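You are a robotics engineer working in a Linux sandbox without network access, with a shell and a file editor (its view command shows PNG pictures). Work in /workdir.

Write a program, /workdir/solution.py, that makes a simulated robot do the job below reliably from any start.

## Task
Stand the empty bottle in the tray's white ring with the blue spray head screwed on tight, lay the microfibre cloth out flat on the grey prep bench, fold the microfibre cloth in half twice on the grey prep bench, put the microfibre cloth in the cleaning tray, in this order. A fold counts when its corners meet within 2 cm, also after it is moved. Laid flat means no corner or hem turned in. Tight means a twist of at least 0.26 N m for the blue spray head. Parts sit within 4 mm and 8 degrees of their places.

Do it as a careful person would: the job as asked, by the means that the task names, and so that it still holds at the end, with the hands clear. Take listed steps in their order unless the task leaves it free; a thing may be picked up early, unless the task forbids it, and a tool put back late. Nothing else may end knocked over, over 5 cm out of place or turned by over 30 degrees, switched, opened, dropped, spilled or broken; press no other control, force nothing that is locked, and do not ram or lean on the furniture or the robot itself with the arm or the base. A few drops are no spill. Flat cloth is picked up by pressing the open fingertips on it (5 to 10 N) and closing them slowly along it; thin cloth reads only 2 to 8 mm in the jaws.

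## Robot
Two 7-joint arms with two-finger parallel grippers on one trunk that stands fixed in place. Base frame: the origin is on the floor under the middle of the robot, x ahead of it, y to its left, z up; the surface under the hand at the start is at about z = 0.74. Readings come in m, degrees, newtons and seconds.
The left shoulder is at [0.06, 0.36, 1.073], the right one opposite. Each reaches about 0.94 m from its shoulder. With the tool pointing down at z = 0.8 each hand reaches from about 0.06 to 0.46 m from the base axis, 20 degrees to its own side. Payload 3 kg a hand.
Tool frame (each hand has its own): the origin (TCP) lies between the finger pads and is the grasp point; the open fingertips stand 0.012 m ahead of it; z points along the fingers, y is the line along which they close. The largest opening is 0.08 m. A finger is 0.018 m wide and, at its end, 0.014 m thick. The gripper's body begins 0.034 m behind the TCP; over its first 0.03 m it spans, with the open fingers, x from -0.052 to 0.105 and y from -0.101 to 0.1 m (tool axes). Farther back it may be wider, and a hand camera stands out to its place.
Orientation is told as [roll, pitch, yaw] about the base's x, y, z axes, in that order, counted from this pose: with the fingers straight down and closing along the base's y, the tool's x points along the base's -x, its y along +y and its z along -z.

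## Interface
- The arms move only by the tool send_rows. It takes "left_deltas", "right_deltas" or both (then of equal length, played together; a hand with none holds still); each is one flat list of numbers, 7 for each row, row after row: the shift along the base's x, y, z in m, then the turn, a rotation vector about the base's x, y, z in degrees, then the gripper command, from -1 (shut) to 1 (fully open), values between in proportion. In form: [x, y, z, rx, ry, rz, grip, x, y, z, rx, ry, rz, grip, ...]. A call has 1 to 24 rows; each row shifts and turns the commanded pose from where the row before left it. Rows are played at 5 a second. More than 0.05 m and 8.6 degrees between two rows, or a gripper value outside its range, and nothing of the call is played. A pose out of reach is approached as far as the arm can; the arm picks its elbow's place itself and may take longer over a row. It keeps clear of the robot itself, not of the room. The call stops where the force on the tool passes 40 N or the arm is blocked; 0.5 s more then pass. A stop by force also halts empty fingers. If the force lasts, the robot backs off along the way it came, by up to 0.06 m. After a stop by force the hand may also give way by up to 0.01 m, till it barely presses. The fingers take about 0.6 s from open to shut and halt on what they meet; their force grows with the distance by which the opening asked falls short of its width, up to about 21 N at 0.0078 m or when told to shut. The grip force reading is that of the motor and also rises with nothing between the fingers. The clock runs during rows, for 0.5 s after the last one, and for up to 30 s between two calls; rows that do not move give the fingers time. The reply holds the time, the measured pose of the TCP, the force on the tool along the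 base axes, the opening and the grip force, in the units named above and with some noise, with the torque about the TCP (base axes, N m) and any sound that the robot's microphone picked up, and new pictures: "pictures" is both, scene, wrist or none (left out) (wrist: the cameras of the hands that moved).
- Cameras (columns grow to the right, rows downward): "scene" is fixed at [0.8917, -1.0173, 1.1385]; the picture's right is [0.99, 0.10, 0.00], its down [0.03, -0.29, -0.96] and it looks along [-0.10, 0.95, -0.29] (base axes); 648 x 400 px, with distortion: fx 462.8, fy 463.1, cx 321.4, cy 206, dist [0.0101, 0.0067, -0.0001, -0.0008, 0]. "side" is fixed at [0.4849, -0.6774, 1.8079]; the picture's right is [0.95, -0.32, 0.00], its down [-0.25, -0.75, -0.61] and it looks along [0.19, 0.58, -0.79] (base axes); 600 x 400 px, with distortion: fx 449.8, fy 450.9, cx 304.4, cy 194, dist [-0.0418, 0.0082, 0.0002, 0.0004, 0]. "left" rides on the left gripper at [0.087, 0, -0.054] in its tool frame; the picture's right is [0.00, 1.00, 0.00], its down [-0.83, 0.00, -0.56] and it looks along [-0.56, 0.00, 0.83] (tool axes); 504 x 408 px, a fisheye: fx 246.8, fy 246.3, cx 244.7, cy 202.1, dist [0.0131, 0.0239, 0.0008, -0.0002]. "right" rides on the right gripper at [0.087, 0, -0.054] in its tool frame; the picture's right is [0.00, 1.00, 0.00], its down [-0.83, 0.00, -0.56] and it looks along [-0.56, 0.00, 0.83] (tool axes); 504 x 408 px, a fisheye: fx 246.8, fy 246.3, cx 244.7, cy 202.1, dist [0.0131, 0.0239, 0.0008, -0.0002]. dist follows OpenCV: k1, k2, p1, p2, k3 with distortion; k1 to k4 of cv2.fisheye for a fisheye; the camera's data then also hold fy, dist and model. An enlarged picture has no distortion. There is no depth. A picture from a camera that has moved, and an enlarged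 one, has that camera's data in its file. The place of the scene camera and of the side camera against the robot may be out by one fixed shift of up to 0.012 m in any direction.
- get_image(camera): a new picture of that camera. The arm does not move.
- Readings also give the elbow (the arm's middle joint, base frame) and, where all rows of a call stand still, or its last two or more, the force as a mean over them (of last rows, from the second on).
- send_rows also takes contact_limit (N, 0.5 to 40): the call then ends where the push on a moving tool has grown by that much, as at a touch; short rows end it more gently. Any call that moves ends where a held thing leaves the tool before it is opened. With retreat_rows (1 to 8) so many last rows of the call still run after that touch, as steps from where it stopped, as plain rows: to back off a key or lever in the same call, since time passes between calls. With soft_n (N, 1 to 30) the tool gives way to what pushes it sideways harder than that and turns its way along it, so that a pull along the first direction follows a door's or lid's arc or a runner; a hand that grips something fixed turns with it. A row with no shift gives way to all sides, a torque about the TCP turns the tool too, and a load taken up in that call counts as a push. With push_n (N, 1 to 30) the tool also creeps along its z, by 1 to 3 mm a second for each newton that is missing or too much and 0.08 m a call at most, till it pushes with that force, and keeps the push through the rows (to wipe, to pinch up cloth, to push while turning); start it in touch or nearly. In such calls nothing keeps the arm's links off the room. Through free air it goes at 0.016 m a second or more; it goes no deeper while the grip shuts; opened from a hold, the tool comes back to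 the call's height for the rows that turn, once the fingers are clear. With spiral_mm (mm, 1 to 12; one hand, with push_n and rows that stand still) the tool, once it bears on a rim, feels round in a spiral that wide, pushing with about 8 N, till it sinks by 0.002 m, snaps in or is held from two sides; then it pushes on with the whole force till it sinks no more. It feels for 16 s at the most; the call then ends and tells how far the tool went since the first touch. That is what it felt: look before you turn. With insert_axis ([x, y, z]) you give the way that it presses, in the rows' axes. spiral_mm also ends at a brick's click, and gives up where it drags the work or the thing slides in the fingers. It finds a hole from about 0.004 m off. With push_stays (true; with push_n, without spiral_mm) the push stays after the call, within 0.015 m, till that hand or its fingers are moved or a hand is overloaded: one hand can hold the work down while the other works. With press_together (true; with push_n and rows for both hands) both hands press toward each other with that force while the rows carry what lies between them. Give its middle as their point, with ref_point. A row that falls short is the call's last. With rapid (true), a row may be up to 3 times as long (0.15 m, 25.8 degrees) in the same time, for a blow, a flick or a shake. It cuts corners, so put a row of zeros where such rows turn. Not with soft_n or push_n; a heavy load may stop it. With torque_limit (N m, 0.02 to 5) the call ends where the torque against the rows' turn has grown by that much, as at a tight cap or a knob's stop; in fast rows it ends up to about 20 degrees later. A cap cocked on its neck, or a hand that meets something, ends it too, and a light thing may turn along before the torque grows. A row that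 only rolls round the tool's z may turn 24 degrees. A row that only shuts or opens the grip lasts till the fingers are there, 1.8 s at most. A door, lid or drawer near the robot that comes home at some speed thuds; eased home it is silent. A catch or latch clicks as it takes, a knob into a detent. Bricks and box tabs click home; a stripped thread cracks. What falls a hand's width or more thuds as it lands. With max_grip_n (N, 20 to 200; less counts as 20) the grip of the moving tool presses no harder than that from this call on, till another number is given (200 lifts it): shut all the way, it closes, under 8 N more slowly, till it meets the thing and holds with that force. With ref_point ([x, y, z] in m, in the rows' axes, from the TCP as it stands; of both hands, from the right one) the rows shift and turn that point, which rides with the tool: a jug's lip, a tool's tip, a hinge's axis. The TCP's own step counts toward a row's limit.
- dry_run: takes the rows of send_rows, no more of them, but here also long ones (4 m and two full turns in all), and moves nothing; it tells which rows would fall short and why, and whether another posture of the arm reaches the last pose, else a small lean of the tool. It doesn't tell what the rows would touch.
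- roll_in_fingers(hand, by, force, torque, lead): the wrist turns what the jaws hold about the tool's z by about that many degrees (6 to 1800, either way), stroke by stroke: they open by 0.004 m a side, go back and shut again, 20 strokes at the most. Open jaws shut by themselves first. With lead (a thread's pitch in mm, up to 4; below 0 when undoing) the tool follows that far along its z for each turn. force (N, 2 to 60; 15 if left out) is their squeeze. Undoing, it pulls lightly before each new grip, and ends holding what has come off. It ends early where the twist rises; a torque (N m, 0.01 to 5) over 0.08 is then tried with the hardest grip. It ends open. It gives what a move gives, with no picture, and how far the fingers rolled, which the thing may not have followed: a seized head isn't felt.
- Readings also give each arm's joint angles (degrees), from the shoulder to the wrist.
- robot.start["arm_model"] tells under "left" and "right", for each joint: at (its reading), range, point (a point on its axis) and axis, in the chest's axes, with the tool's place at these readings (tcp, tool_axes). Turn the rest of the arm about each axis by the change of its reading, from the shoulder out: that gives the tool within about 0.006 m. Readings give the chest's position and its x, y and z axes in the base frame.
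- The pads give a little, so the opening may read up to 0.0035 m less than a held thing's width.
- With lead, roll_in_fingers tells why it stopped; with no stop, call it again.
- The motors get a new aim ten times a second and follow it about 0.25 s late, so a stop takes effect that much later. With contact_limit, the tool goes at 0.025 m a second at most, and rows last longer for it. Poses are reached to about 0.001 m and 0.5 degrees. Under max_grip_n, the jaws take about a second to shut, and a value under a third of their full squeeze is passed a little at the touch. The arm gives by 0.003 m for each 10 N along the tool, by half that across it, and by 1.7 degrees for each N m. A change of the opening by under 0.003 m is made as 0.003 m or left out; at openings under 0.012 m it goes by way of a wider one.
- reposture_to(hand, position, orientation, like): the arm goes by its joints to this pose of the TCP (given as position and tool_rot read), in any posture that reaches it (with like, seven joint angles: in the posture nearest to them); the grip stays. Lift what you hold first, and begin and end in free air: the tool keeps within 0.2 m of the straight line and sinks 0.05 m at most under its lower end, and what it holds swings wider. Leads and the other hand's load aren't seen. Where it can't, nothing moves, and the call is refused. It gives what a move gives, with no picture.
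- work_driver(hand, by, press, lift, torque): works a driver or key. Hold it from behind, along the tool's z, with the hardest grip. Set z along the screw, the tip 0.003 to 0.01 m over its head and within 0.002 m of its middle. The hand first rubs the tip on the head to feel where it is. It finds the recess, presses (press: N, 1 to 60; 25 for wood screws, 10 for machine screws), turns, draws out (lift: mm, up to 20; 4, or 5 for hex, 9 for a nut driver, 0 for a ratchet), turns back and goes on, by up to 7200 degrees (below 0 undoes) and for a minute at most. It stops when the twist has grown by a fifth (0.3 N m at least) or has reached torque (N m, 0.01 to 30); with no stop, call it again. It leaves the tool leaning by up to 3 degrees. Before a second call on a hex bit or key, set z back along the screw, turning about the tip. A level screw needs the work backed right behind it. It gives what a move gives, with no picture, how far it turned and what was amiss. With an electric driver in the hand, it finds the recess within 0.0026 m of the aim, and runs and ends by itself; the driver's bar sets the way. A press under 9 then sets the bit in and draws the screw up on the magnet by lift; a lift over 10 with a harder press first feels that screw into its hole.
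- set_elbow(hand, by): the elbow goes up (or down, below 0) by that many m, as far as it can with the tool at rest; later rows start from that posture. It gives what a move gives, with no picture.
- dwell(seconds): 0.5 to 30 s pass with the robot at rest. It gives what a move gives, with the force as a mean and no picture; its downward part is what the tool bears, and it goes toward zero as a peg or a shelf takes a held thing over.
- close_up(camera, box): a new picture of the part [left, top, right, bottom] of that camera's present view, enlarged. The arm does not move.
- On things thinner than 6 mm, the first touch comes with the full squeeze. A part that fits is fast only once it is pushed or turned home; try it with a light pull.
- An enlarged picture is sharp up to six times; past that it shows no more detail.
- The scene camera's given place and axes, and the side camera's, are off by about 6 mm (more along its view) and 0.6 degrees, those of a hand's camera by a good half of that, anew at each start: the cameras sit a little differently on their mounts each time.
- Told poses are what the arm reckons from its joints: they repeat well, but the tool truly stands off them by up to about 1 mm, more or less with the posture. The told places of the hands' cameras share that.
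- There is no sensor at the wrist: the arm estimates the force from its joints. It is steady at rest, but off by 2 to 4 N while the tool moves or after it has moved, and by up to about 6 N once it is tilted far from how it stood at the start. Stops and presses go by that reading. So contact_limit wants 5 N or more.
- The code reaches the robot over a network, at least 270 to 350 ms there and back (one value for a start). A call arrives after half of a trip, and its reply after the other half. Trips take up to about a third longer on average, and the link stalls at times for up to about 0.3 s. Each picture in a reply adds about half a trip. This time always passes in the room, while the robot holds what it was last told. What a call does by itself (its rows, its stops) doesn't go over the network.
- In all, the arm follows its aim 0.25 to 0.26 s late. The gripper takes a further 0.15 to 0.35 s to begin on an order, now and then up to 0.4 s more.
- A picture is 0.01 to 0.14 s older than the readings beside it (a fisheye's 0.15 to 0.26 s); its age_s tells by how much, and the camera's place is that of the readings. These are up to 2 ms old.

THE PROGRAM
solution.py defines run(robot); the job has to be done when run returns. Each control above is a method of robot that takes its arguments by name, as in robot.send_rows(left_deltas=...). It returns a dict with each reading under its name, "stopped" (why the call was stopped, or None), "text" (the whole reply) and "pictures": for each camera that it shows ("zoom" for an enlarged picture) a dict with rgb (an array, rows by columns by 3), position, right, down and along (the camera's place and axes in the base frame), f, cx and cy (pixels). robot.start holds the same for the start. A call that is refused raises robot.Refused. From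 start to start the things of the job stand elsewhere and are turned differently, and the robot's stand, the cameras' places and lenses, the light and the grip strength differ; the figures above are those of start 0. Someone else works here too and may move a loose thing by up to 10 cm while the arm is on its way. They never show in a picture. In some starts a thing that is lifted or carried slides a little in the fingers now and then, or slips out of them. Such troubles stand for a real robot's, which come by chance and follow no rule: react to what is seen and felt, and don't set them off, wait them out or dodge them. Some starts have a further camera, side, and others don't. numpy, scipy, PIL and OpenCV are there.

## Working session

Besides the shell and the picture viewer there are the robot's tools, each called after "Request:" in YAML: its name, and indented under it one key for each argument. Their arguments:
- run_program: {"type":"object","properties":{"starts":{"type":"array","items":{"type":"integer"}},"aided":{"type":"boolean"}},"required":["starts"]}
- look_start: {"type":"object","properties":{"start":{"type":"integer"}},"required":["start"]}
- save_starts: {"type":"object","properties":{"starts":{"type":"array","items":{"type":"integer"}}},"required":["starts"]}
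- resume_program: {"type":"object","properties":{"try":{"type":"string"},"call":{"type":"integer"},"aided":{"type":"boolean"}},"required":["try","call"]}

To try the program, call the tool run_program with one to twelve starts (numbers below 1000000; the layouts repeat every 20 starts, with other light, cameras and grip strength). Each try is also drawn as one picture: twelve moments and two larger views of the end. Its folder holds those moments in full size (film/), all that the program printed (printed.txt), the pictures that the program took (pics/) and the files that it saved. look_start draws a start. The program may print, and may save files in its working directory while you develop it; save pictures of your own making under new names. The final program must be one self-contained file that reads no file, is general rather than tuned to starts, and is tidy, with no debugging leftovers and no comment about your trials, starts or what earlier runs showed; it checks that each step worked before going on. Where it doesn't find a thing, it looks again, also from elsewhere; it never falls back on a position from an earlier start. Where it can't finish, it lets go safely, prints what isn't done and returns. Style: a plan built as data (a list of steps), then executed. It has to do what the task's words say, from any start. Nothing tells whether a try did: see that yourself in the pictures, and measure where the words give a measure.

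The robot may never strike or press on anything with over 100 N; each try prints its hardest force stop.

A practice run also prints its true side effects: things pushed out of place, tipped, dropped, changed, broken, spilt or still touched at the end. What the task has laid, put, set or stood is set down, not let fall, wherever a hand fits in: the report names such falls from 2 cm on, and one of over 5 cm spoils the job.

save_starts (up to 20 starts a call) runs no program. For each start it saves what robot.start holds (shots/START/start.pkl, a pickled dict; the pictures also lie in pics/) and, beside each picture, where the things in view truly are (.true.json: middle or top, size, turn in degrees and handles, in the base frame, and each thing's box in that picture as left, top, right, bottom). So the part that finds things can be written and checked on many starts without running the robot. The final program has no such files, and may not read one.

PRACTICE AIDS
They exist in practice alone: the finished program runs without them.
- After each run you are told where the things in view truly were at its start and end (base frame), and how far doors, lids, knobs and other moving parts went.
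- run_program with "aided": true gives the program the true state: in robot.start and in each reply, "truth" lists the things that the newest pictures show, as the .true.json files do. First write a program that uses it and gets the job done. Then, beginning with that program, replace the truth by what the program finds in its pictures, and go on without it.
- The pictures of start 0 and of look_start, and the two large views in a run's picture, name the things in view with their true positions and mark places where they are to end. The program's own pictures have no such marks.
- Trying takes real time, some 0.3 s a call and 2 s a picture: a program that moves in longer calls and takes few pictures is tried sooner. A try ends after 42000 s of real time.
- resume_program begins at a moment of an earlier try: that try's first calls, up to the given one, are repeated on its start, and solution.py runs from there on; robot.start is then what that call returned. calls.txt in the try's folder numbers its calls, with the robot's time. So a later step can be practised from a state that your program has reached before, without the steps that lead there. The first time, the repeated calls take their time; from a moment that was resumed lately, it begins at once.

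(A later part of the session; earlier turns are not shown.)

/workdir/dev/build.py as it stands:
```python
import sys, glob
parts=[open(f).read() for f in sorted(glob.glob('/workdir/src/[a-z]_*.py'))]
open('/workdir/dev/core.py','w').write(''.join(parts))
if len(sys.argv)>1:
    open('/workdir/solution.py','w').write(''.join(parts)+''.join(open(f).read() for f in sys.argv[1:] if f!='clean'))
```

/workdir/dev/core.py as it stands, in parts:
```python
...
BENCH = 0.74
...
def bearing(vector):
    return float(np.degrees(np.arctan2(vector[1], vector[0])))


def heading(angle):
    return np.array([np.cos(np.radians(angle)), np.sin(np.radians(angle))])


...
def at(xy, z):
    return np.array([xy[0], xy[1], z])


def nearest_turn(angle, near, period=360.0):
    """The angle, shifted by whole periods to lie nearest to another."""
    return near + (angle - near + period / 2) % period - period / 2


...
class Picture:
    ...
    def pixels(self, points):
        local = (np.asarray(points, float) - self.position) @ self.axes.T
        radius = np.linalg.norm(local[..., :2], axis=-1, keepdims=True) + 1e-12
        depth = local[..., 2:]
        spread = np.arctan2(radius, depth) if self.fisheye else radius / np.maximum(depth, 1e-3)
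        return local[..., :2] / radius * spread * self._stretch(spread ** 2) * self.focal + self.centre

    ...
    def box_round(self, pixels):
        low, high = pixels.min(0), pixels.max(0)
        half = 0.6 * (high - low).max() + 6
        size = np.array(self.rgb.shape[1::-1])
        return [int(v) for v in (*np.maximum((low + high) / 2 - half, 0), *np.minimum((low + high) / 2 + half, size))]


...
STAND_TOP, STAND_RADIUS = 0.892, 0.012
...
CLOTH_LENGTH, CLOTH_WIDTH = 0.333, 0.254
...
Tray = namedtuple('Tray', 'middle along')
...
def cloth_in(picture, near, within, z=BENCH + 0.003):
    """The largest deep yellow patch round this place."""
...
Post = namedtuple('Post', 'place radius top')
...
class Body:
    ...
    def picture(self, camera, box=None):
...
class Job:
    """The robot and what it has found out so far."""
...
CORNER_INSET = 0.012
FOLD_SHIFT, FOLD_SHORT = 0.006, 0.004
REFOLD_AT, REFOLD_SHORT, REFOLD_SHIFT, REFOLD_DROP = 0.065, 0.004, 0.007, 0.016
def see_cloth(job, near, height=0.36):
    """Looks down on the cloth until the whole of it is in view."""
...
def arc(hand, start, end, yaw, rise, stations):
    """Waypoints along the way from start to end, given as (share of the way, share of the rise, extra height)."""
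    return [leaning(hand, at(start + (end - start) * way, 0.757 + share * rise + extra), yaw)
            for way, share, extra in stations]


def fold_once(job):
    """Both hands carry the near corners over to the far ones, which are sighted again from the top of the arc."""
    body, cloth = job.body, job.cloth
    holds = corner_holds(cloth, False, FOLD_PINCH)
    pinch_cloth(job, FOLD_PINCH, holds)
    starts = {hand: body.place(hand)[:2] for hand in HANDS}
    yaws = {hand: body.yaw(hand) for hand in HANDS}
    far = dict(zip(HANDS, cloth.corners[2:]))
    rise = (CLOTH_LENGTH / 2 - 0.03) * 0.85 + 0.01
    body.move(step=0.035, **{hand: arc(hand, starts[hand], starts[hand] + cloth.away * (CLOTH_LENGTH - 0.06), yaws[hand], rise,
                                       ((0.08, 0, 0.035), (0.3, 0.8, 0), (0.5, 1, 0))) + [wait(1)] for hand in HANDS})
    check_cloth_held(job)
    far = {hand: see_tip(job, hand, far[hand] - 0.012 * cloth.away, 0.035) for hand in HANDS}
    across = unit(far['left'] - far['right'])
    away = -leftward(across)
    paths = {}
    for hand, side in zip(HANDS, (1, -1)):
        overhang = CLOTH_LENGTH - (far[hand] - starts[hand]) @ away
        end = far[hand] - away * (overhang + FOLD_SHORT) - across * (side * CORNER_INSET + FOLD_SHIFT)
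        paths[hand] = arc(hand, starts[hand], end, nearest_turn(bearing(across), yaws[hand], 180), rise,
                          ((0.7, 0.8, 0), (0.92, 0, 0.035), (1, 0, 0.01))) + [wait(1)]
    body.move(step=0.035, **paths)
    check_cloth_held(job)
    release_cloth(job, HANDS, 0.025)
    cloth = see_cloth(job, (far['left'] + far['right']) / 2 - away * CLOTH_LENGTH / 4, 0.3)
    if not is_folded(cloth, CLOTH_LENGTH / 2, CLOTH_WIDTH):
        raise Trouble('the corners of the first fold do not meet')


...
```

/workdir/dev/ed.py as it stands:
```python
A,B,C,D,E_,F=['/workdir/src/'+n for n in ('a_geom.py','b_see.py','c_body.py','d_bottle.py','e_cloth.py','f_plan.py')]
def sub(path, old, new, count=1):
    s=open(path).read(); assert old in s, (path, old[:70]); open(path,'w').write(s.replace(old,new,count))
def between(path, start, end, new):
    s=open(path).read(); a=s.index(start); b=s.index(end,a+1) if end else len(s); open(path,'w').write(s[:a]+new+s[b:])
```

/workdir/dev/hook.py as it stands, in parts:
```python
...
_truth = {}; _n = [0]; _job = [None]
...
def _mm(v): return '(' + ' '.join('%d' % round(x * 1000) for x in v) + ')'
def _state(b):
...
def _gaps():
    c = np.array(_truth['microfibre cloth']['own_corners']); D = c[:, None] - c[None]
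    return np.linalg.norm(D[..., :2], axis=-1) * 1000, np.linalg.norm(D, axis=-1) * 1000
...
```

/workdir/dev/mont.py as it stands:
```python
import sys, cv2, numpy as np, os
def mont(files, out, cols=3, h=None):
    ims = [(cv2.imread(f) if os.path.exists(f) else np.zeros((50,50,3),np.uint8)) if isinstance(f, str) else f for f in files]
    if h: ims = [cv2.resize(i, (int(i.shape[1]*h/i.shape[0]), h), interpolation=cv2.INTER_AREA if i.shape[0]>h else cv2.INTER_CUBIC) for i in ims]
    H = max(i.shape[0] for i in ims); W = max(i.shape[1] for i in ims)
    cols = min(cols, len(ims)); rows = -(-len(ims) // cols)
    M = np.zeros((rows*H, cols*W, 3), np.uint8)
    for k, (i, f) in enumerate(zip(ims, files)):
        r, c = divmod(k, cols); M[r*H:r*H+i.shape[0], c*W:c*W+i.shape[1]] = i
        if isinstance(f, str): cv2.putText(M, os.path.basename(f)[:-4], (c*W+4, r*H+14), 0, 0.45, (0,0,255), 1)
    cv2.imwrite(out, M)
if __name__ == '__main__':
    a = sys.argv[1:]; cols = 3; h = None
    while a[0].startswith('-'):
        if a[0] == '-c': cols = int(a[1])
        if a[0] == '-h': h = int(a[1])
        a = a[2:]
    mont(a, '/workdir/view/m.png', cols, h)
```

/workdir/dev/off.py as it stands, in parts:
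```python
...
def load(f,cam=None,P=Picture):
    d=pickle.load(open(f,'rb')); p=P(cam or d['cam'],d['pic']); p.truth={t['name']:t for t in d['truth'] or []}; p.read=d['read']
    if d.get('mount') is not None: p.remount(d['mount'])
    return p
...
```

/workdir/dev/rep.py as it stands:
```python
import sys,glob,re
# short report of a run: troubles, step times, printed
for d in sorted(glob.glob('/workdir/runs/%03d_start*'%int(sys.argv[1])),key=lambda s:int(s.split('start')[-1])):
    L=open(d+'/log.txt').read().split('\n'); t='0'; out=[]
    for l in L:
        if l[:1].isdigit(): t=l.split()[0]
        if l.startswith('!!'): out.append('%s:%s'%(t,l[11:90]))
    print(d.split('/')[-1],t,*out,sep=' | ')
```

```bash
cd /workdir; python dev/rep.py 26; sed -n '/== stand the bottle/,$p' runs/026_start4/log.txt | grep -v PIC | cut -c1-235
```

```text
026_start2 | 324 | 225:'the left hand has no hold of the cloth') | 252:'the right hand has no hold of the cloth') | 275:'the right hand has no hold of the cloth') | 294:'a pose is out of reach') | 308:'a pose is out of reach') | 320:'a pose is out of reach')
026_start4 | 355
026_start8 | 387 | 68:'stopped in row 5 (right hand): the held thing left the tool; the commanded pos | 382:'the cloth does not lie within the tray')
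026_start19 | 274 | 192:'a pose is out of reach') | 214:'a pose is out of reach') | 228:'a pose is out of reach') | 242:'a pose is out of reach') | 256:'a pose is out of reach') | 270:'a pose is out of reach')
== stand the bottle in the ring
149 stand_in_ring L(631 14 1000) y-30 w79.9 R(430 -360 1079) y30 w79.9 T-0.03/-0.11 b(632 14 822) y-91 t0 h(631 8 856) y77 t0
   > see_head [632.6  14.6 928. ] [  0.    0.  256.9]
153 stand_in_ring/take_head L(632 15 978) y-102 w79.9 R(430 -360 1079) y30 w79.9 T-0.04/-0.12 b(632 14 822) y-91 t0 h(631 8 856) y77 t0
   > see_head [632.1  13.8 927.8] [  0.    0.  256.5]
157 stand_in_ring/take_head L(632 14 928) y-103 w49.8 R(430 -360 1079) y30 w79.9 T0.07/-0.12 b(632 14 822) y-91 t0 h(631 8 856) y77 t0
158 take_head/grip L(632 14 928) y-103 w19.1 R(430 -360 1079) y30 w79.9 T0.07/-0.11 b(632 14 822) y-91 t0 h(631 9 856) y77 t0
163 stand_in_ring L(582 421 966) y0 w19.1 R(430 -360 1079) y30 w79.9 T-0.06/-0.08 b(582 421 860) y12 t0 h(587 421 894) y180 t0
   > fit_ring [582.7 500.2]
   > see_bottle [581.2 421.4 775.2]
168 stand_in_ring L(582 500 969) y0 w19.1 R(430 -360 1079) y30 w79.9 T0.01/-0.23 b(581 501 863) y12 t0 h(587 501 897) y180 t0
171 stand_in_ring/lower_to_touch L(583 501 932) y0 w19.1 R(430 -360 1079) y30 w79.9 T0.03/-0.23 b(582 501 826) y12 t0 h(588 501 860) y180 t0 stopped in row 10 (left hand): the force on the tool changed by as much as was asked; the comm
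175 stand_in_ring L(582 500 999) y0 w79.9 R(430 -360 1079) y30 w79.9 T-0.13/-0.20 b(582 500 826) y12 t0 h(588 500 860) y180 t0
   > see_head [582.1 500.4 932. ] [0.  0.  0.8]
== lay the cloth out flat
180 find_cloth/search L(419 359 1150) y0 w79.9 R(480 -99 1151) y0 w79.9 (386 -87 7) (407 -230 2) (387 -179 64) (508 -93 2) 0.3 top79
187 lay_flat/see_cloth L(450 479 1079) y-29 w79.9 R(439 -117 1023) y90 w79.9 (386 -87 7) (407 -230 2) (387 -179 64) (508 -93 2) 0.3 top79
   > see_cloth d229 b168 s0.29 gaps(77 8 67 28) corners (336 -157) (417 -310) (388 -90) (540 -153)
191 take_tip/pinch_cloth L(450 479 1080) y-29 w79.9 R(388 -102 871) y4 w79.9 (386 -87 7) (407 -230 2) (387 -179 64) (508 -93 2) 0.3 top79
   > see_tip (388 -89)
194 take_tip/pinch_cloth L(449 479 1080) y-29 w79.9 R(390 -102 758) y4 w43.6 (386 -87 5) (407 -230 2) (390 -178 42) (508 -93 2) 0.3 top76
197 take_tip/pinch_cloth L(450 479 1080) y-29 w79.9 R(390 -101 755) y4 w2.3 (392 -101 13) (407 -229 2) (393 -168 38) (512 -95 2) 0.3 top76
202 open_out/trail_from_right_hand L(450 479 1080) y-29 w79.9 R(404 209 1189) y0 w2.3 (405 209 447) (435 241 146) (365 130 39) (382 278 210) 0.18 top447
206 open_out/trail_from_right_hand L(450 479 1080) y-29 w79.9 R(403 -371 774) y0 w2.3 (405 -370 32) (511 -111 2) (313 20 13) (489 -166 3) 0.54 top32
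210 open_out/trail_from_right_hand L(496 -95 1023) y-19 w79.9 R(403 -371 774) y0 w2.3 (406 -370 32) (511 -111 2) (313 20 13) (489 -166 3) 0.54 top32
215 take_tip/pinch_cloth L(315 7 870) y-153 w79.9 R(403 -371 774) y0 w2.3 (406 -371 32) (511 -111 2) (314 20 13) (489 -166 3) 0.54 top32
   > see_tip (309 18)
218 take_tip/pinch_cloth L(314 6 758) y-153 w43.9 R(403 -371 774) y0 w2.3 (406 -371 32) (511 -112 2) (305 14 13) (489 -166 3) 0.55 top32
227 take_tip/pinch_cloth L(314 6 756) y-152 w8.3 R(403 -371 774) y0 w2.3 (406 -371 32) (508 -108 2) (306 0 10) (487 -163 3) 0.55 top33
231 lay_flat/open_out L(550 270 987) y-180 w2.3 R(550 -111 989) y0 w2.3 (552 -111 247) (554 134 62) (539 270 244) (582 23 39) 0.22 top247
234 lay_flat/open_out L(340 269 767) y-179 w2.3 R(339 -111 769) y0 w2.3 (342 -111 28) (512 130 2) (328 270 26) (515 29 6) 0.59 top28
236 open_out/release_cloth L(340 270 878) y-179 w30.4 R(340 -111 769) y0 w2.3 (342 -111 27) (512 129 2) (321 282 23) (515 29 6) 0.59 top27
240 lay_flat/open_out L(508 11 1020) y-45 w79.9 R(340 -111 769) y0 w2.3 (342 -111 27) (512 129 2) (321 282 23) (515 29 6) 0.59 top27
244 take_tip/pinch_cloth L(499 33 868) y-94 w79.9 R(340 -111 769) y0 w2.3 (342 -111 27) (512 129 2) (321 282 23) (515 29 6) 0.59 top27
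   > see_tip (513 28)
247 take_tip/pinch_cloth L(500 30 755) y-94 w43.9 R(340 -111 769) y0 w2.3 (342 -111 27) (512 129 2) (321 282 23) (515 29 6) 0.59 top27
251 take_tip/pinch_cloth L(499 29 755) y-94 w3.6 R(340 -111 769) y0 w2.3 (342 -111 27) (522 119 2) (330 273 25) (500 31 9) 0.58 top27
254 lay_flat/open_out L(385 201 998) y-89 w3.6 R(384 0 999) y90 w2.3 (383 4 257) (310 -29 12) (280 222 4) (386 202 252) 0.33 top257
256 open_out/lay_down L(306 272 1108) y-91 w3.6 R(302 49 1111) y90 w2.3 (302 53 369) (287 43 58) (308 294 57) (304 274 363) 0.08 top369
260 open_out/lay_down L(666 271 768) y-89 w3.6 R(663 50 769) y90 w2.3 (663 55 28) (374 30 9) (368 285 3) (667 273 22) 0.93 top28
269 lay_down/release_cloth L(665 274 876) y-89 w24.4 R(664 45 878) y90 w25.4 (710 42 3) (376 30 9) (368 285 4) (701 290 4) 1.0 top9
274 lay_down/see_cloth L(522 93 1021) y-89 w79.9 R(429 -361 1079) y30 w79.9 (710 42 3) (376 30 9) (368 285 4) (701 290 4) 1.0 top9
   > see_cloth d336 b257 s0.99 gaps(6 6 9 6) corners (370 285) (377 33) (697 289) (706 47)
== fold the cloth in half
279 fold_once/pinch_cloth L(384 274 868) y-88 w79.9 R(388 44 868) y91 w79.9 (710 42 3) (376 30 9) (368 285 4) (701 290 4) 1.0 top9
   > see_tip (369 286)
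   > see_tip (379 30)
282 fold_once/pinch_cloth L(383 275 755) y-88 w43.9 R(391 41 757) y91 w43.9 (710 42 3) (376 30 10) (367 285 3) (701 290 4) 1.0 top10
291 fold_once/pinch_cloth L(383 275 755) y-88 w8.3 R(391 42 755) y92 w8.3 (693 39 2) (391 38 13) (380 283 2) (684 292 4) 0.96 top19
293 fold_once L(519 279 881) y-88 w3.6 R(527 45 881) y91 w4.0 (693 40 3) (527 43 139) (518 287 128) (684 292 4) 0.59 top144
   > see_tip (681 291)
   > see_tip (696 41)
297 fold_once L(644 271 765) y-86 w3.6 R(662 44 765) y93 w4.0 (705 43 3) (662 42 23) (643 280 12) (683 293 4) 0.52 top34
300 fold_once/release_cloth L(645 271 876) y-86 w24.4 R(662 45 875) y93 w24.8 (704 42 3) (689 37 6) (669 283 22) (684 293 5) 0.52 top26
304 fold_once/see_cloth L(605 94 961) y-90 w79.5 R(429 -360 1077) y29 w79.9 (704 42 3) (689 37 6) (669 283 22) (684 293 5) 0.52 top26
   > see_cloth d172 b270 s0.52 gaps(9 3 13 11) corners (519 289) (537 22) (681 292) (701 46)
== fold the cloth in half again
308 fold_again/pinch_cloth L(617 274 868) y4 w79.5 R(429 -360 1078) y29 w79.9 (704 42 3) (689 37 6) (669 283 22) (684 293 5) 0.52 top26
   > see_tip (681 291)
311 fold_again/pinch_cloth L(617 273 757) y4 w49.5 R(429 -360 1078) y29 w79.9 (704 42 3) (689 37 6) (669 283 22) (684 293 5) 0.52 top26
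314 fold_again/pinch_cloth L(618 272 756) y4 w7.3 R(429 -360 1078) y29 w79.9 (708 64 3) (692 58 6) (666 300 30) (668 313 2) 0.49 top34
316 fold_again L(625 170 855) y4 w5.0 R(429 -360 1078) y29 w79.9 (708 64 3) (692 58 6) (680 165 132) (669 216 105) 0.31 top134
   > see_tip (687 54)
319 fold_again L(626 76 772) y4 w5.3 R(429 -360 1078) y29 w79.9 (708 64 3) (692 57 4) (685 76 49) (681 113 24) 0.25 top63
322 fold_again/release_cloth L(627 76 882) y4 w45.2 R(429 -360 1078) y29 w79.9 (709 64 3) (694 57 4) (686 37 12) (696 48 23) 0.27 top46
325 fold_again/see_cloth L(599 43 940) y-90 w79.9 R(429 -360 1078) y29 w79.9 (709 64 3) (694 57 4) (686 37 12) (696 48 23) 0.27 top46
   > see_cloth d181 b142 s0.28 gaps(9 8 3 14) corners (527 163) (534 35) (702 177) (701 47)
== put the cloth in the tray
330 stow_cloth L(445 318 1059) y-90 w79.9 R(429 -360 1078) y29 w79.9 (709 64 3) (694 57 4) (686 37 12) (696 48 23) 0.27 top46
334 stow_cloth/pinch_cloth L(614 161 867) y1 w79.9 R(429 -360 1078) y29 w79.9 (709 64 3) (694 57 4) (686 37 12) (696 48 23) 0.27 top46
   > see_tip (529 159)
337 stow_cloth/pinch_cloth L(616 157 760) y1 w60.1 R(429 -360 1078) y29 w79.9 (709 64 3) (694 57 4) (686 37 12) (696 48 23) 0.27 top46
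341 stow_cloth/pinch_cloth L(616 156 762) y1 w11.2 R(429 -360 1078) y29 w79.9 (708 79 2) (692 72 4) (684 53 12) (692 64 23) 0.24 top45
346 stow_cloth L(435 518 769) y0 w9.9 R(429 -360 1078) y29 w79.9 (522 422 6) (504 417 8) (492 407 20) (500 420 27) 0.25 top51
348 stow_cloth/release_cloth L(435 517 879) y0 w39.9 R(430 -360 1077) y29 w79.9 (520 407 7) (502 402 8) (490 392 19) (499 405 27) 0.27 top51
352 stow_cloth/see_cloth L(435 400 990) y-89 w79.9 R(429 -360 1078) y29 w79.9 (520 407 7) (502 402 8) (490 392 19) (499 405 27) 0.27 top51
   > see_cloth d187 b145 s0.30 gaps(9 14 4 19) corners (346 533) (342 405) (522 530) (518 407)
== take the hands clear
355 withdraw L(450 481 1076) y-29 w79.9 R(429 -359 1078) y29 w79.9 (520 407 7) (502 402 8) (490 392 19) (499 405 27) 0.27 top51
```

View /workdir/runs/026_start4/film.png

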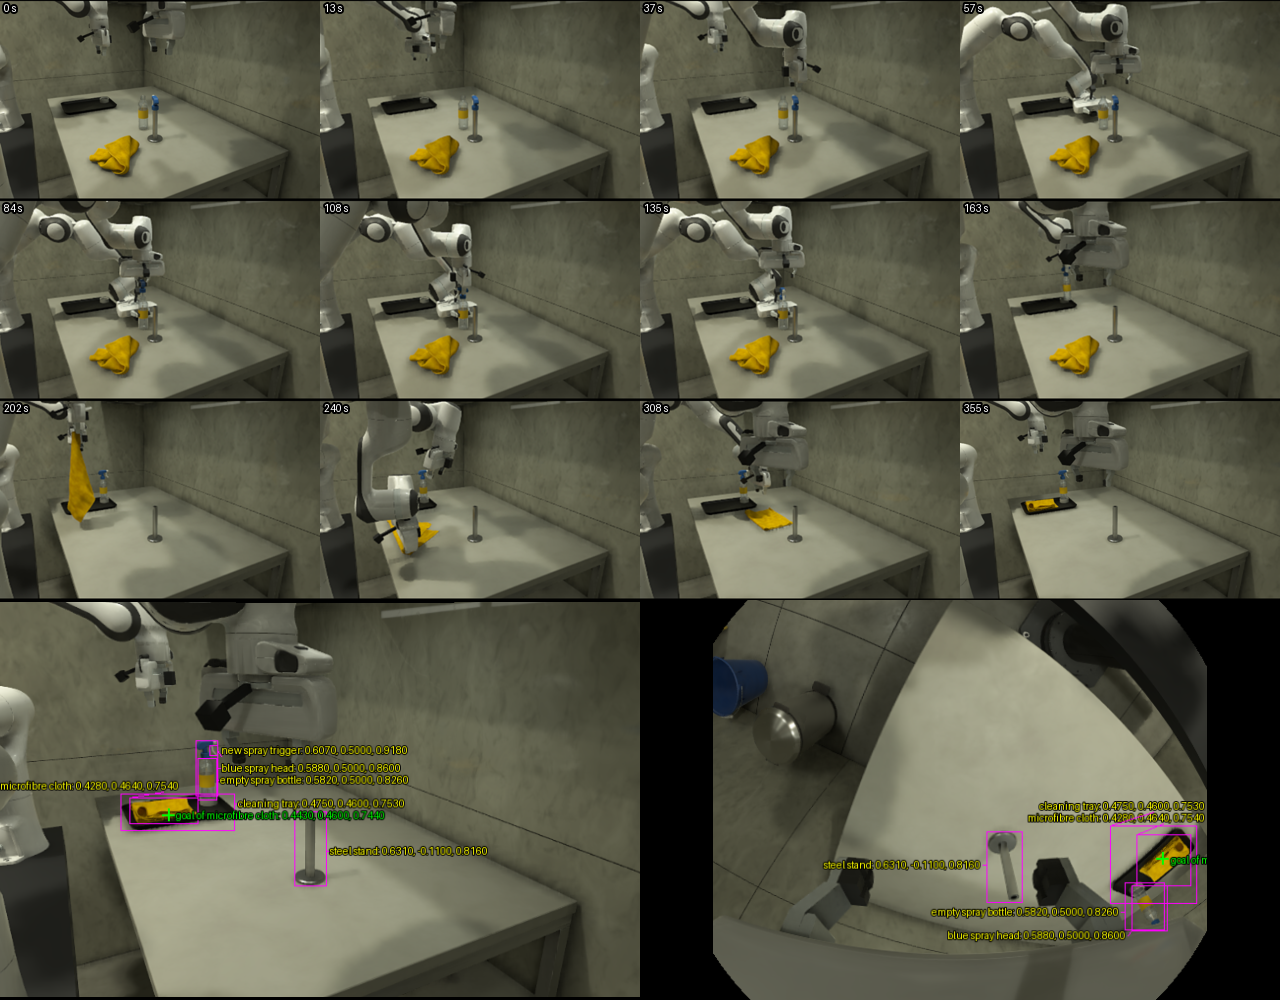

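```bash
cd /workdir; ls runs/026_start4/*.jpg | tail -16 | tr '\n' ' '; sed -n '/== fold the cloth in half/,$p' runs/026_start8/log.txt | grep -v PIC | cut -c1-200 | sed 's/R(4[23][0-9] -3[56][0-9] 10[78][0-9]) y[23][0-9] w[78][09].[0-9]//' | head -40; python - <<'E'
import cv2,glob,sys
sys.path.insert(0,'dev')
from mont import mont
ims=[]
for s in (4,8):
    for f in sorted(glob.glob('runs/026_start%d/*see_cloth.jpg'%s))[-4:]:
        im=cv2.imread(f); ims.append(cv2.resize(im[40:300,110:390],None,fx=1.7,fy=1.7,interpolation=cv2.INTER_CUBIC))
mont(ims,'view/m.png',4)
E
```

```text
runs/026_start4/051_trail_from_right_hand.jpg runs/026_start4/052_see_tip.jpg runs/026_start4/053_open_out.jpg runs/026_start4/054_see_tip.jpg runs/026_start4/055_see_cloth.jpg runs/026_start4/056_see_tip.jpg runs/026_start4/057_see_tip.jpg runs/026_start4/058_see_tip.jpg runs/026_start4/059_see_tip.jpg runs/026_start4/060_see_cloth.jpg runs/026_start4/061_see_tip.jpg runs/026_start4/062_see_tip.jpg runs/026_start4/063_see_cloth.jpg runs/026_start4/064_stow_cloth.jpg runs/026_start4/065_see_tip.jpg runs/026_start4/066_see_cloth.jpg == fold the cloth in half
308 fold_once/pinch_cloth L(373 267 868) y-85 w79.8 R(388 38 868) y94 w80.0 (710 48 2) (376 21 9) (359 277 4) (692 295 2) 1.0 top9
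   > see_tip (358 275)
   > see_tip (377 24)
311 fold_once/pinch_cloth L(372 265 755) y-85 w43.8 R(389 36 756) y94 w43.9 (710 48 2) (378 21 10) (358 276 2) (692 295 2) 1.0 top10
320 fold_once/pinch_cloth L(373 264 754) y-85 w7.5 R(389 37 755) y94 w3.7 (693 45 3) (391 26 6) (370 275 2) (675 297 2) 0.95 top15
322 fold_once L(508 274 880) y-85 w3.3 R(525 46 881) y94 w3.6 (693 45 3) (527 35 132) (507 285 128) (675 297 2) 0.58 top142
   > see_tip (671 297)
   > see_tip (693 48)
326 fold_once L(635 276 764) y-84 w3.3 R(659 50 765) y95 w3.7 (703 47 3) (660 39 16) (634 287 12) (674 298 2) 0.52 top28
328 fold_once/release_cloth L(635 276 874) y-85 w25.3 R(659 50 876) y95 w24.8 (703 47 3) (688 38 12) (661 290 20) (674 298 2) 0.52 top27
333 fold_once/see_cloth L(598 98 960) y-89 w79.8  (703 47 3) (688 38 12) (661 290 20) (674 298 2) 0.52 top27
   > see_cloth d170 b270 s0.52 gaps(5 4 8 14) corners (508 285) (537 21) (671 298) (699 51)
== fold the cloth in half again
337 fold_again/pinch_cloth L(607 278 867) y6 w79.8  (703 47 3) (688 38 12) (661 290 20) (674 298 2) 0.52 top27
   > see_tip (670 297)
339 fold_again/pinch_cloth L(606 276 757) y6 w49.8  (703 47 3) (688 38 12) (661 290 20) (674 298 2) 0.52 top27
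343 fold_again/pinch_cloth L(607 276 755) y6 w5.1  (704 70 3) (688 61 11) (658 307 27) (661 317 2) 0.49 top33
346 fold_again L(616 174 854) y6 w4.8  (704 70 3) (688 61 11) (676 173 132) (659 221 95) 0.3 top134
   > see_tip (693 57)
348 fold_again L(631 75 771) y6 w5.0  (704 69 3) (689 59 5) (693 85 49) (687 112 20) 0.24 top62
351 fold_again/release_cloth L(632 75 880) y6 w44.9  (704 69 3) (690 59 4) (697 40 5) (707 50 17) 0.28 top40
354 fold_again/see_cloth L(602 42 939) y-90 w80.0  (704 69 3) (690 59 4) (697 40 5) (707 50 17) 0.28 top41
   > see_cloth d179 b145 s0.29 gaps(6 7 3 12) corners (522 155) (544 20) (693 182) (707 49)
== put the cloth in the tray
359 stow_cloth L(396 336 1058) y-90 w80.0  (704 69 3) (690 59 4) (697 40 5) (707 50 17) 0.28 top41
363 stow_cloth/pinch_cloth L(608 158 865) y7 w80.0  (704 69 3) (690 59 4) (697 40 5) (707 50 17) 0.28 top41
   > see_tip (525 152)
366 stow_cloth/pinch_cloth L(611 155 759) y7 w59.8  (704 69 3) (690 59 4) (697 39 5) (707 50 18) 0.28 top40
370 stow_cloth/pinch_cloth L(612 154 759) y7 w10.6  (703 91 3) (689 80 4) (695 60 6) (704 71 18) 0.25 top38
375 stow_cloth L(382 519 769) y0 w7.6  (453 424 6) (437 422 9) (435 403 14) (446 415 24) 0.25 top47
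379 stow_cloth/release_cloth L(382 518 878) y0 w39.4  (451 418 7) (436 416 9) (432 397 13) (447 408 23) 0.26 top44
382 stow_cloth/see_cloth L(398 400 988) y-90 w79.5  (451 418 7) (436 416 9) (432 397 13) (447 408 23) 0.26 top44
   > see_cloth d183 b149 s0.30 gaps(14 6 5 16) corners (293 551) (274 421) (466 536) (449 407)
!! Trouble('the cloth does not lie within the tray')
385 let_go L(398 400 988) y-90 w79.5  (451 418 7) (436 416 9) (432 397 13) (447 408 23) 0.26 top44
387 let_go L(396 401 996) y-90 w79.5  (451 418 7) (436 416 9) (432 397 13) (447 408 23) 0.26 top44
```

View /workdir/view/m.png

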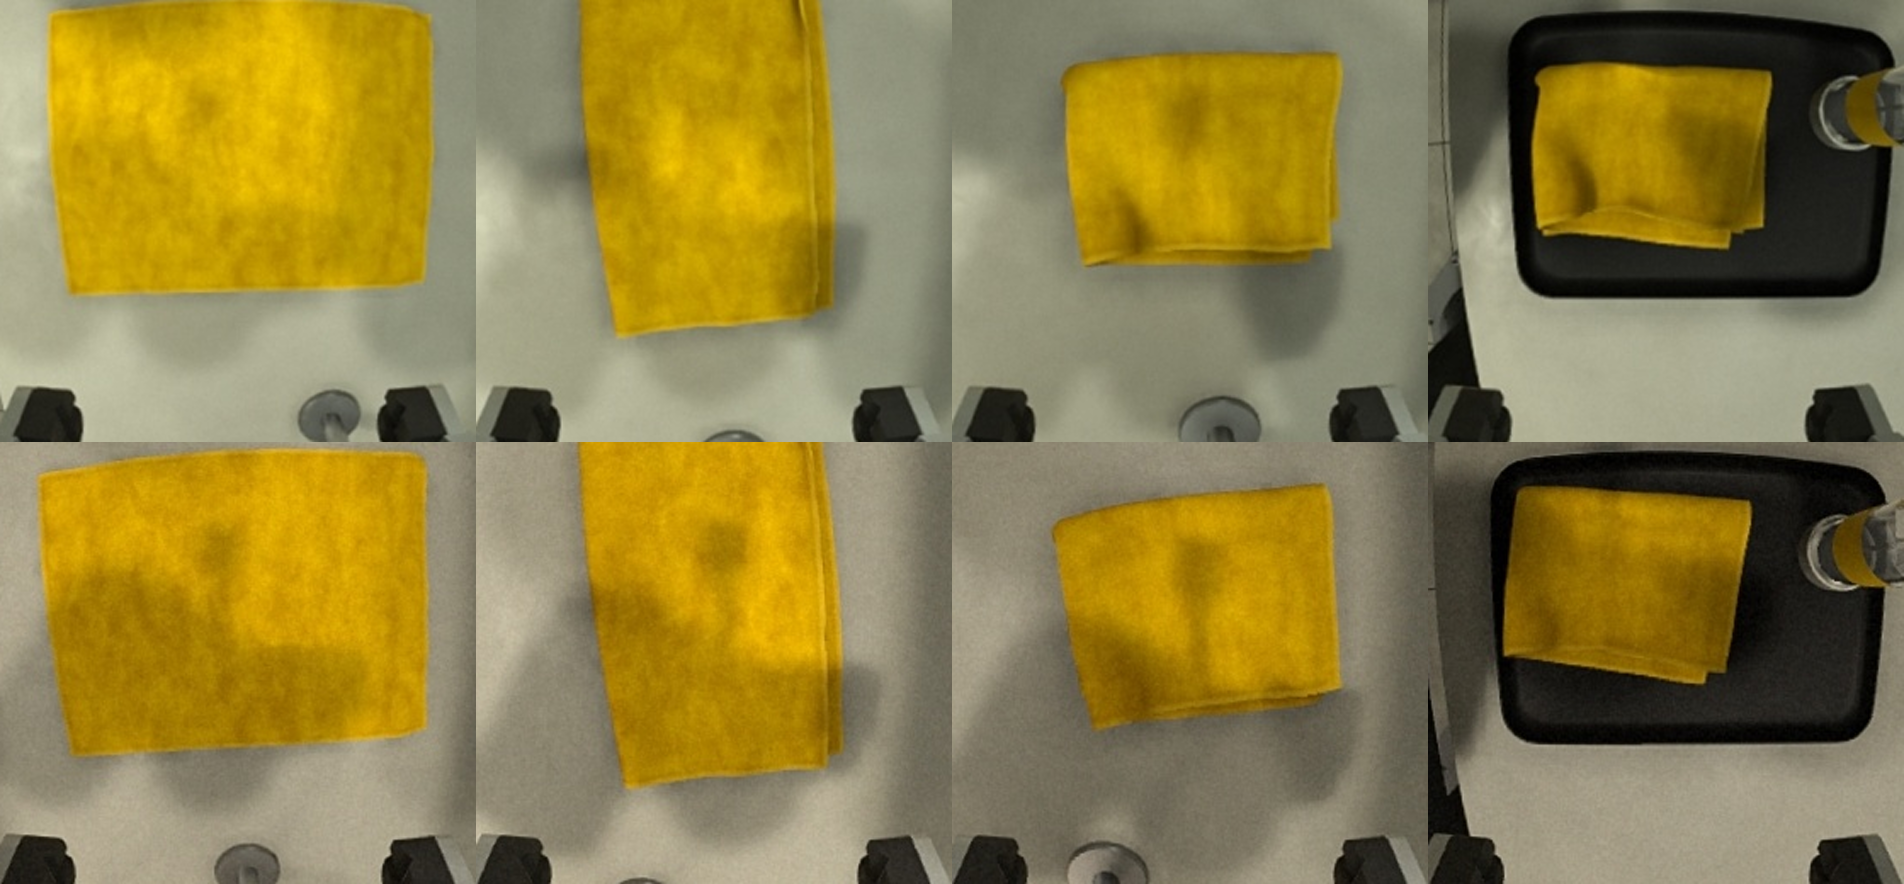

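```bash
cd /workdir; grep -n ' 27[345]\.' runs/026_start4/calls.txt | cut -c1-120; grep -B3 -m2 '!!' runs/026_start19/log.txt | cut -c1-420; sed -n '/== lay the/,$p' runs/026_start2/log.txt | grep -v PIC | cut -c1-330 | grep -B2 '!!'
```

```text
128:128 273.5 s send_rows
129:129 274.0 s get_image
184 take_tip/pinch_cloth L(449 480 1080) y-29 w80.2 R(389 -2 757) y4 w44.1 (386 13 6) (407 -130 2) (389 -78 41) (508 7 2) 0.3 top76
188 take_tip/pinch_cloth L(449 480 1080) y-29 w80.2 R(389 -2 755) y4 w2.3 (394 -1 15) (406 -129 2) (393 -67 38) (512 5 2) 0.3 top76
192 open_out/trail_from_right_hand L(449 480 1080) y-29 w80.2 R(394 298 1156) y-2 w2.3 (398 297 417) (435 302 115) (327 280 2) (412 382 181) 0.16 top417 right hand out of reach, approached as far as the arm can: row 12 (row 12: the arm would meet the other arm; short by 0.009 m and 1.0 degrees)
!! Trouble('a pose is out of reach')
--
211 take_tip/pinch_cloth L(430 198 1083) y-22 w80.2 R(365 49 1080) y87 w80.2 (431 372 42) (380 409 7) (354 231 2) (480 336 6) 0.35 top54 right hand out of reach, approached as far as the arm can: row 10 (row 10: the arm would meet the other arm; short by 0.024 m and 3.0 degrees)
213 take_tip/pinch_cloth L(430 198 1083) y-22 w80.2 R(365 51 1080) y88 w80.2 (431 372 42) (380 409 7) (354 231 2) (480 336 6) 0.35 top54 right hand out of reach, approached as far as the arm can: row 2 (row 2: the arm would meet the other arm; short by 0.037 m and 6.0 degrees)
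214 take_tip/pinch_cloth L(430 198 1083) y-22 w80.2 R(365 51 1080) y88 w80.2 (431 372 42) (380 409 7) (354 231 2) (480 336 6) 0.35 top54 right hand out of reach, approached as far as the arm can: row 2 (row 2: the arm would meet the other arm; short by 0.046 m and 8.0 degrees)
!! Trouble('a pose is out of reach')
218 take_tip/pinch_cloth L(568 82 758) y-17 w43.9 R(496 -292 771) y0 w2.2 (500 -291 33) (352 -26 9) (573 93 2) (344 -121 0) 0.58 top33
225 take_tip/pinch_cloth L(568 81 756) y-17 w0.0 R(496 -291 771) y0 w2.2 (500 -291 33) (361 -19 8) (575 111 2) (358 -110 2) 0.58 top33
!! Trouble('the left hand has no hold of the cloth')
--
249 take_tip/pinch_cloth L(450 480 1078) y-29 w79.7 R(576 90 755) y-19 w43.7 (504 -304 20) (361 -18 8) (579 105 2) (358 -106 1) 0.6 top27
252 take_tip/pinch_cloth L(450 480 1079) y-29 w79.7 R(577 90 755) y-19 w0.0 (510 -289 20) (369 -4 8) (578 100 2) (367 -87 2) 0.58 top27
!! Trouble('the right hand has no hold of the cloth')
--
272 take_tip/pinch_cloth L(450 480 1078) y-29 w79.7 R(588 103 755) y-11 w43.7 (510 -290 20) (369 -4 8) (590 119 2) (367 -87 2) 0.6 top27
275 take_tip/pinch_cloth L(450 480 1078) y-29 w79.7 R(588 103 755) y-11 w0.0 (520 -273 19) (376 10 8) (591 133 2) (376 -71 2) 0.6 top27
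!! Trouble('the right hand has no hold of the cloth')
--
293 take_tip/pinch_cloth L(536 -74 1081) y-22 w79.7 R(409 -180 1076) y53 w79.9 (520 -273 19) (376 10 8) (596 133 3) (376 -71 2) 0.59 top27 right hand out of reach, approached as far as the arm can: row 2 (row 2: the arm would meet the other arm; short by 0.043 m and 6.0 degrees)
294 take_tip/pinch_cloth L(536 -74 1081) y-22 w79.7 R(409 -180 1076) y53 w79.9 (520 -273 19) (376 10 8) (596 133 3) (376 -71 2) 0.59 top27 right hand out of reach, approached as far as the arm can: row 2 (row 2: the arm would meet the other arm; short by 0.041 m and 6.0 degrees)
!! Trouble('a pose is out of reach')
--
307 take_tip/pinch_cloth L(470 -118 1023) y-89 w79.7 R(420 -267 1080) y42 w79.9 (520 -273 19) (376 10 8) (596 133 3) (376 -71 2) 0.59 top27 right hand out of reach, approached as far as the arm can: row 2 (row 2: the arm would meet the other arm; short by 0.044 m and 6.0 degrees)
308 take_tip/pinch_cloth L(470 -118 1023) y-89 w79.7 R(420 -267 1080) y42 w79.9 (520 -273 19) (376 10 8) (596 133 3) (376 -71 2) 0.59 top27 right hand out of reach, approached as far as the arm can: row 2 (row 2: the arm would meet the other arm; short by 0.042 m and 6.0 degrees)
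!! Trouble('a pose is out of reach')
--
318 take_tip/pinch_cloth L(470 -117 1023) y-89 w79.7 R(419 -264 1080) y42 w79.9 (520 -273 19) (376 10 8) (596 133 3) (376 -71 2) 0.59 top27 right hand out of reach, approached as far as the arm can: row 2 (row 2: the arm would meet the other arm; short by 0.042 m and 5.0 degrees)
320 take_tip/pinch_cloth L(470 -117 1023) y-89 w79.7 R(419 -264 1080) y42 w79.9 (520 -273 19) (376 10 8) (596 133 3) (376 -71 2) 0.59 top27 right hand out of reach, approached as far as the arm can: row 2 (row 2: the arm would meet the other arm; short by 0.05 m and 7.0 degrees)
!! Trouble('a pose is out of reach')
```

```bash
cd /workdir; python - <<'E'
import sys; sys.path.insert(0,'dev')
from ed import *
sub(E_,'''        end = far[hand] - away * (overhang + FOLD_SHORT) - across * (side * CORNER_INSET + FOLD_SHIFT)
        paths[hand] = arc(hand, starts[hand], end, nearest_turn(bearing(across), yaws[hand], 180), rise,
''','''        skew = FOLD_SHIFT / (CLOTH_LENGTH / 2 - overhang)
        end = (far[hand] - away * (overhang + FOLD_SHORT - side * skew * FOLD_SKEW * (CLOTH_WIDTH / 2 - CORNER_INSET))
               - across * (side * CORNER_INSET + FOLD_SHIFT))
        paths[hand] = arc(hand, starts[hand], end, nearest_turn(bearing(across) - np.degrees(skew * FOLD_SKEW), yaws[hand], 180), rise,
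''')
sub(E_,"FOLD_SHIFT, FOLD_SHORT = 0.006, 0.004","FOLD_SHIFT, FOLD_SHORT, FOLD_SKEW = 0.006, -0.004, 1.0")
E
mkdir -p dev/q; cat > dev/resume.py <<'E'

# ================= resumed experiments
import glob as _glob, time as _time
def _take_variant():
    for f in sorted(_glob.glob('/workdir/dev/q/*.py')):
        try: os.rename(f, f + '.taken'); return os.path.basename(f), open(f + '.taken').read()
        except OSError: pass
    return 'none', ''
def _restore(robot, folder):
    job = Job(robot); b = job.body
    for f in sorted(_glob.glob(folder + '/0[0-4]*.pkl')):
        d = pickle.load(open(f, 'rb'))
        if d['mount'] is not None: b.mounts[d['cam']].error = d['mount']
        T = {t['name']: t for t in d['truth']}
    b.cameras = ['scene', 'left', 'right']
    job.stand = np.array(T['steel stand']['centre'][:2]); b.posts['stand'] = Post(job.stand, STAND_RADIUS, STAND_TOP)
    job.tray = Tray(np.array(T['cleaning tray']['centre'][:2]), heading(0)); job.edge = job.tray.middle[0] - 0.205
    job.ring = job.tray.middle + [0.108, 0.04]; b.posts['bottle'] = Post(job.ring, 0.04, 0.945)
    return job
def _rel(job, tag):
    _state(job.body); c = np.array(_truth['microfibre cloth']['own_corners']); c[:, 2] -= .74
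    h, d = _gaps(); o = c[np.argmin(c[:, 1] + 3 * c[:, 2])] * [1, 1, 0]
    print(tag, 't%d' % job.body.readings['time'], ' '.join(_mm(x - o) for x in c), 'top%d' % (_truth['microfibre cloth']['top_z'] * 1000 - 740), 'xy %d 3d %d' % (h.max(), d.max()) if h.max() < 100 else '')
def _side(job, where):
    p = job.body.picture('scene'); job.body.picture('scene', p.box_round(p.pixels(np.array([at(where + d, BENCH) for d in ([.09, .05], [-.09, -.05])]))))
E
cat > dev/r_fold.py <<'E'
def run(robot):
    name, code = _take_variant(); t0 = _time.time()
    job = _restore(robot, '/workdir/runs/026_start4')
    job.cloth = cloth_in(job.body.picture('left'), np.array([0.53, 0.16]), 0.32)
    exec(code, globals())
    print(name)
    experiment(job)
    print('real %.0f' % (_time.time() - t0))
E
cat > dev/q/a1.py <<'E'
FOLD_SHIFT=0.0
def experiment(job):
    fold_once(job); _rel(job,'f1'); _side(job, job.cloth.middle)
E
cat > dev/q/a2.py <<'E'
FOLD_SHIFT=0.008
def experiment(job):
    fold_once(job); _rel(job,'f1'); _side(job, job.cloth.middle)
E
python dev/build.py dev/hook.py dev/resume.py dev/r_fold.py
```

```text
(no output)
```

Request:
resume_program:
  try: "026_start4"
  call: 128
  aided: true

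```text
start 4: the program ran to its end; ended at 307 s after 15 calls; force stops 0; side effects: none; picture: runs/027_start4/film.png
truly, at the start (base frame, m): empty spray bottle middle [0.633, 0.015, 0.822], turned -91.0 degrees; blue spray head middle [0.632, -0.105, 0.844], turned -104.0 degrees; microfibre cloth middle [0.429, -0.193, 0.761], its own corners [[0.386, -0.087, 0.747], [0.407, -0.23, 0.742], [0.387, -0.179, 0.804], [0.508, -0.093, 0.742]], 30% lying open; grey prep bench top [0.665, 0.15, 0.74], turned -90.0 degrees; kit tray top [0.443, 0.46, 0.744], turned -90.0 degrees; new spray trigger middle [0.637, -0.086, 0.902], turned to -0.0 degrees (shut 0.0, open 22.0); steel stand middle [0.631, -0.11, 0.816], turned -104.0 degrees; cleaning tray middle [0.475, 0.46, 0.753], turned -90.0 degrees
truly, at the end (base frame, m): empty spray bottle middle [0.582, 0.5, 0.826], turned 12.0 degrees; blue spray head middle [0.588, 0.5, 0.86], turned 180.0 degrees; microfibre cloth middle [0.612, 0.159, 0.745], its own corners [[0.706, 0.041, 0.743], [0.696, 0.04, 0.746], [0.67, 0.288, 0.763], [0.687, 0.291, 0.745]], 52% lying open; grey prep bench top [0.665, 0.15, 0.74], turned -90.0 degrees; kit tray top [0.443, 0.46, 0.744], turned -90.0 degrees; steel stand middle [0.631, -0.11, 0.816], turned -104.0 degrees; new spray trigger middle [0.607, 0.5, 0.918], turned to -0.0 degrees (shut 0.0, open 22.0); cleaning tray middle [0.475, 0.46, 0.753], turned -90.0 degrees
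truly, parts that move: new spray trigger turns from 0 (shut) to 22 (open) degrees: -0 at the start, -0 to -0 on the way, -0 at the end
a1.py
f1 t304 (0 0 3) (-10 -1 6) (-36 247 23) (-19 250 5) top25 
real 293
```

Request:
resume_program:
  try: "026_start4"
  call: 128
  aided: true

```text
start 4: the program ran to its end; ended at 307 s after 15 calls; force stops 0; side effects: none; picture: runs/028_start4/film.png
truly, at the start (base frame, m): empty spray bottle middle [0.633, 0.015, 0.822], turned -91.0 degrees; blue spray head middle [0.632, -0.105, 0.844], turned -104.0 degrees; microfibre cloth middle [0.429, -0.193, 0.761], its own corners [[0.386, -0.087, 0.747], [0.407, -0.23, 0.742], [0.387, -0.179, 0.804], [0.508, -0.093, 0.742]], 30% lying open; grey prep bench top [0.665, 0.15, 0.74], turned -90.0 degrees; kit tray top [0.443, 0.46, 0.744], turned -90.0 degrees; new spray trigger middle [0.637, -0.086, 0.902], turned to -0.0 degrees (shut 0.0, open 22.0); steel stand middle [0.631, -0.11, 0.816], turned -104.0 degrees; cleaning tray middle [0.475, 0.46, 0.753], turned -90.0 degrees
truly, at the end (base frame, m): empty spray bottle middle [0.582, 0.5, 0.826], turned 12.0 degrees; blue spray head middle [0.588, 0.5, 0.86], turned 180.0 degrees; microfibre cloth middle [0.612, 0.157, 0.745], its own corners [[0.705, 0.041, 0.743], [0.69, 0.031, 0.746], [0.678, 0.279, 0.763], [0.686, 0.293, 0.745]], 52% lying open; grey prep bench top [0.665, 0.15, 0.74], turned -90.0 degrees; kit tray top [0.443, 0.46, 0.744], turned -90.0 degrees; steel stand middle [0.631, -0.11, 0.816], turned -104.0 degrees; new spray trigger middle [0.607, 0.5, 0.918], turned to -0.0 degrees (shut 0.0, open 22.0); cleaning tray middle [0.475, 0.46, 0.753], turned -90.0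 degrees
truly, parts that move: new spray trigger turns from 0 (shut) to 22 (open) degrees: -0 at the start, -0 to -0 on the way, -0 at the end
a2.py
f1 t304 (15 10 3) (0 0 6) (-12 248 23) (-4 262 5) top25 
real 291
```

```bash
ls /workdir/dev/q; ls -la --time-style=full-iso /workdir/runs/02[78]*/log.txt /workdir/runs/02[78]*/001*.jpg
```

```text
a1.py.taken
a2.py.taken
-rw-r--r-- 1 agent agent 44328 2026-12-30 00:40:36.045741029 +0000 /workdir/runs/027_start4/001_.jpg
-rw-r--r-- 1 agent agent  1260 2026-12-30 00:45:22.016256708 +0000 /workdir/runs/027_start4/log.txt
-rw-r--r-- 1 agent agent 44599 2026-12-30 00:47:04.944561777 +0000 /workdir/runs/028_start4/001_.jpg
-rw-r--r-- 1 agent agent  1260 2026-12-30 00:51:49.548211544 +0000 /workdir/runs/028_start4/log.txt
```

```bash
cd /workdir; grep -v PIC runs/027_start4/log.txt | cut -c1-200; ls runs/027_start4/*.jpg runs/027_start4/film; python - <<'E'
import cv2,glob,sys
sys.path.insert(0,'dev')
from mont import mont
fs=sorted(glob.glob('runs/027_start4/*.jpg'))
mont(fs[1:6]+[fs[-1]],'view/m.png',3,480)
E
```

```text
279 fold_once/pinch_cloth L(382 273 870) y-88 w79.9 R(388 45 869) y91 w79.9 (710 42 3) (376 30 9) (368 285 4) (701 290 4) 1.0 top9
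   > see_tip (369 286)
   > see_tip (380 30)
282 fold_once/pinch_cloth L(382 275 757) y-88 w43.9 R(391 42 757) y91 w43.9 (710 42 3) (376 30 10) (368 285 4) (701 290 4) 1.0 top10
291 fold_once/pinch_cloth L(382 274 755) y-88 w7.9 R(392 43 755) y91 w4.0 (693 39 3) (392 38 12) (380 283 2) (684 291 4) 0.97 top19
294 fold_once L(519 278 881) y-88 w3.6 R(528 46 881) y91 w4.0 (693 39 3) (528 41 138) (518 287 128) (684 291 4) 0.59 top148
   > see_tip (679 292)
   > see_tip (696 40)
298 fold_once L(646 278 765) y-86 w3.6 R(668 49 765) y94 w4.0 (707 42 4) (668 45 22) (645 287 12) (686 291 4) 0.52 top36
300 fold_once/release_cloth L(647 278 875) y-86 w24.8 R(669 48 874) y93 w24.8 (706 41 3) (696 40 6) (670 288 23) (687 291 5) 0.52 top25
305 fold_once/see_cloth L(604 93 961) y-90 w79.5 R(429 -361 1078) y30 w79.9 (706 41 3) (696 40 6) (670 288 23) (687 291 5) 0.52 top25
   > see_cloth d170 b269 s0.51 gaps(6 4 14 11) corners (521 288) (542 24) (684 291) (702 46)
runs/027_start4/001_.jpg
runs/027_start4/002_see_tip.jpg
runs/027_start4/003_see_tip.jpg
runs/027_start4/004_see_tip.jpg
runs/027_start4/005_see_tip.jpg
runs/027_start4/006_see_cloth.jpg
runs/027_start4/007_.jpg
runs/027_start4/008_.jpg

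runs/027_start4/film:
00_0s.png
01_22s.png
02_37s.png
03_57s.png
04_75s.png
05_101s.png
06_127s.png
07_153s.png
08_187s.png
09_227s.png
10_269s.png
11_307s.png
```

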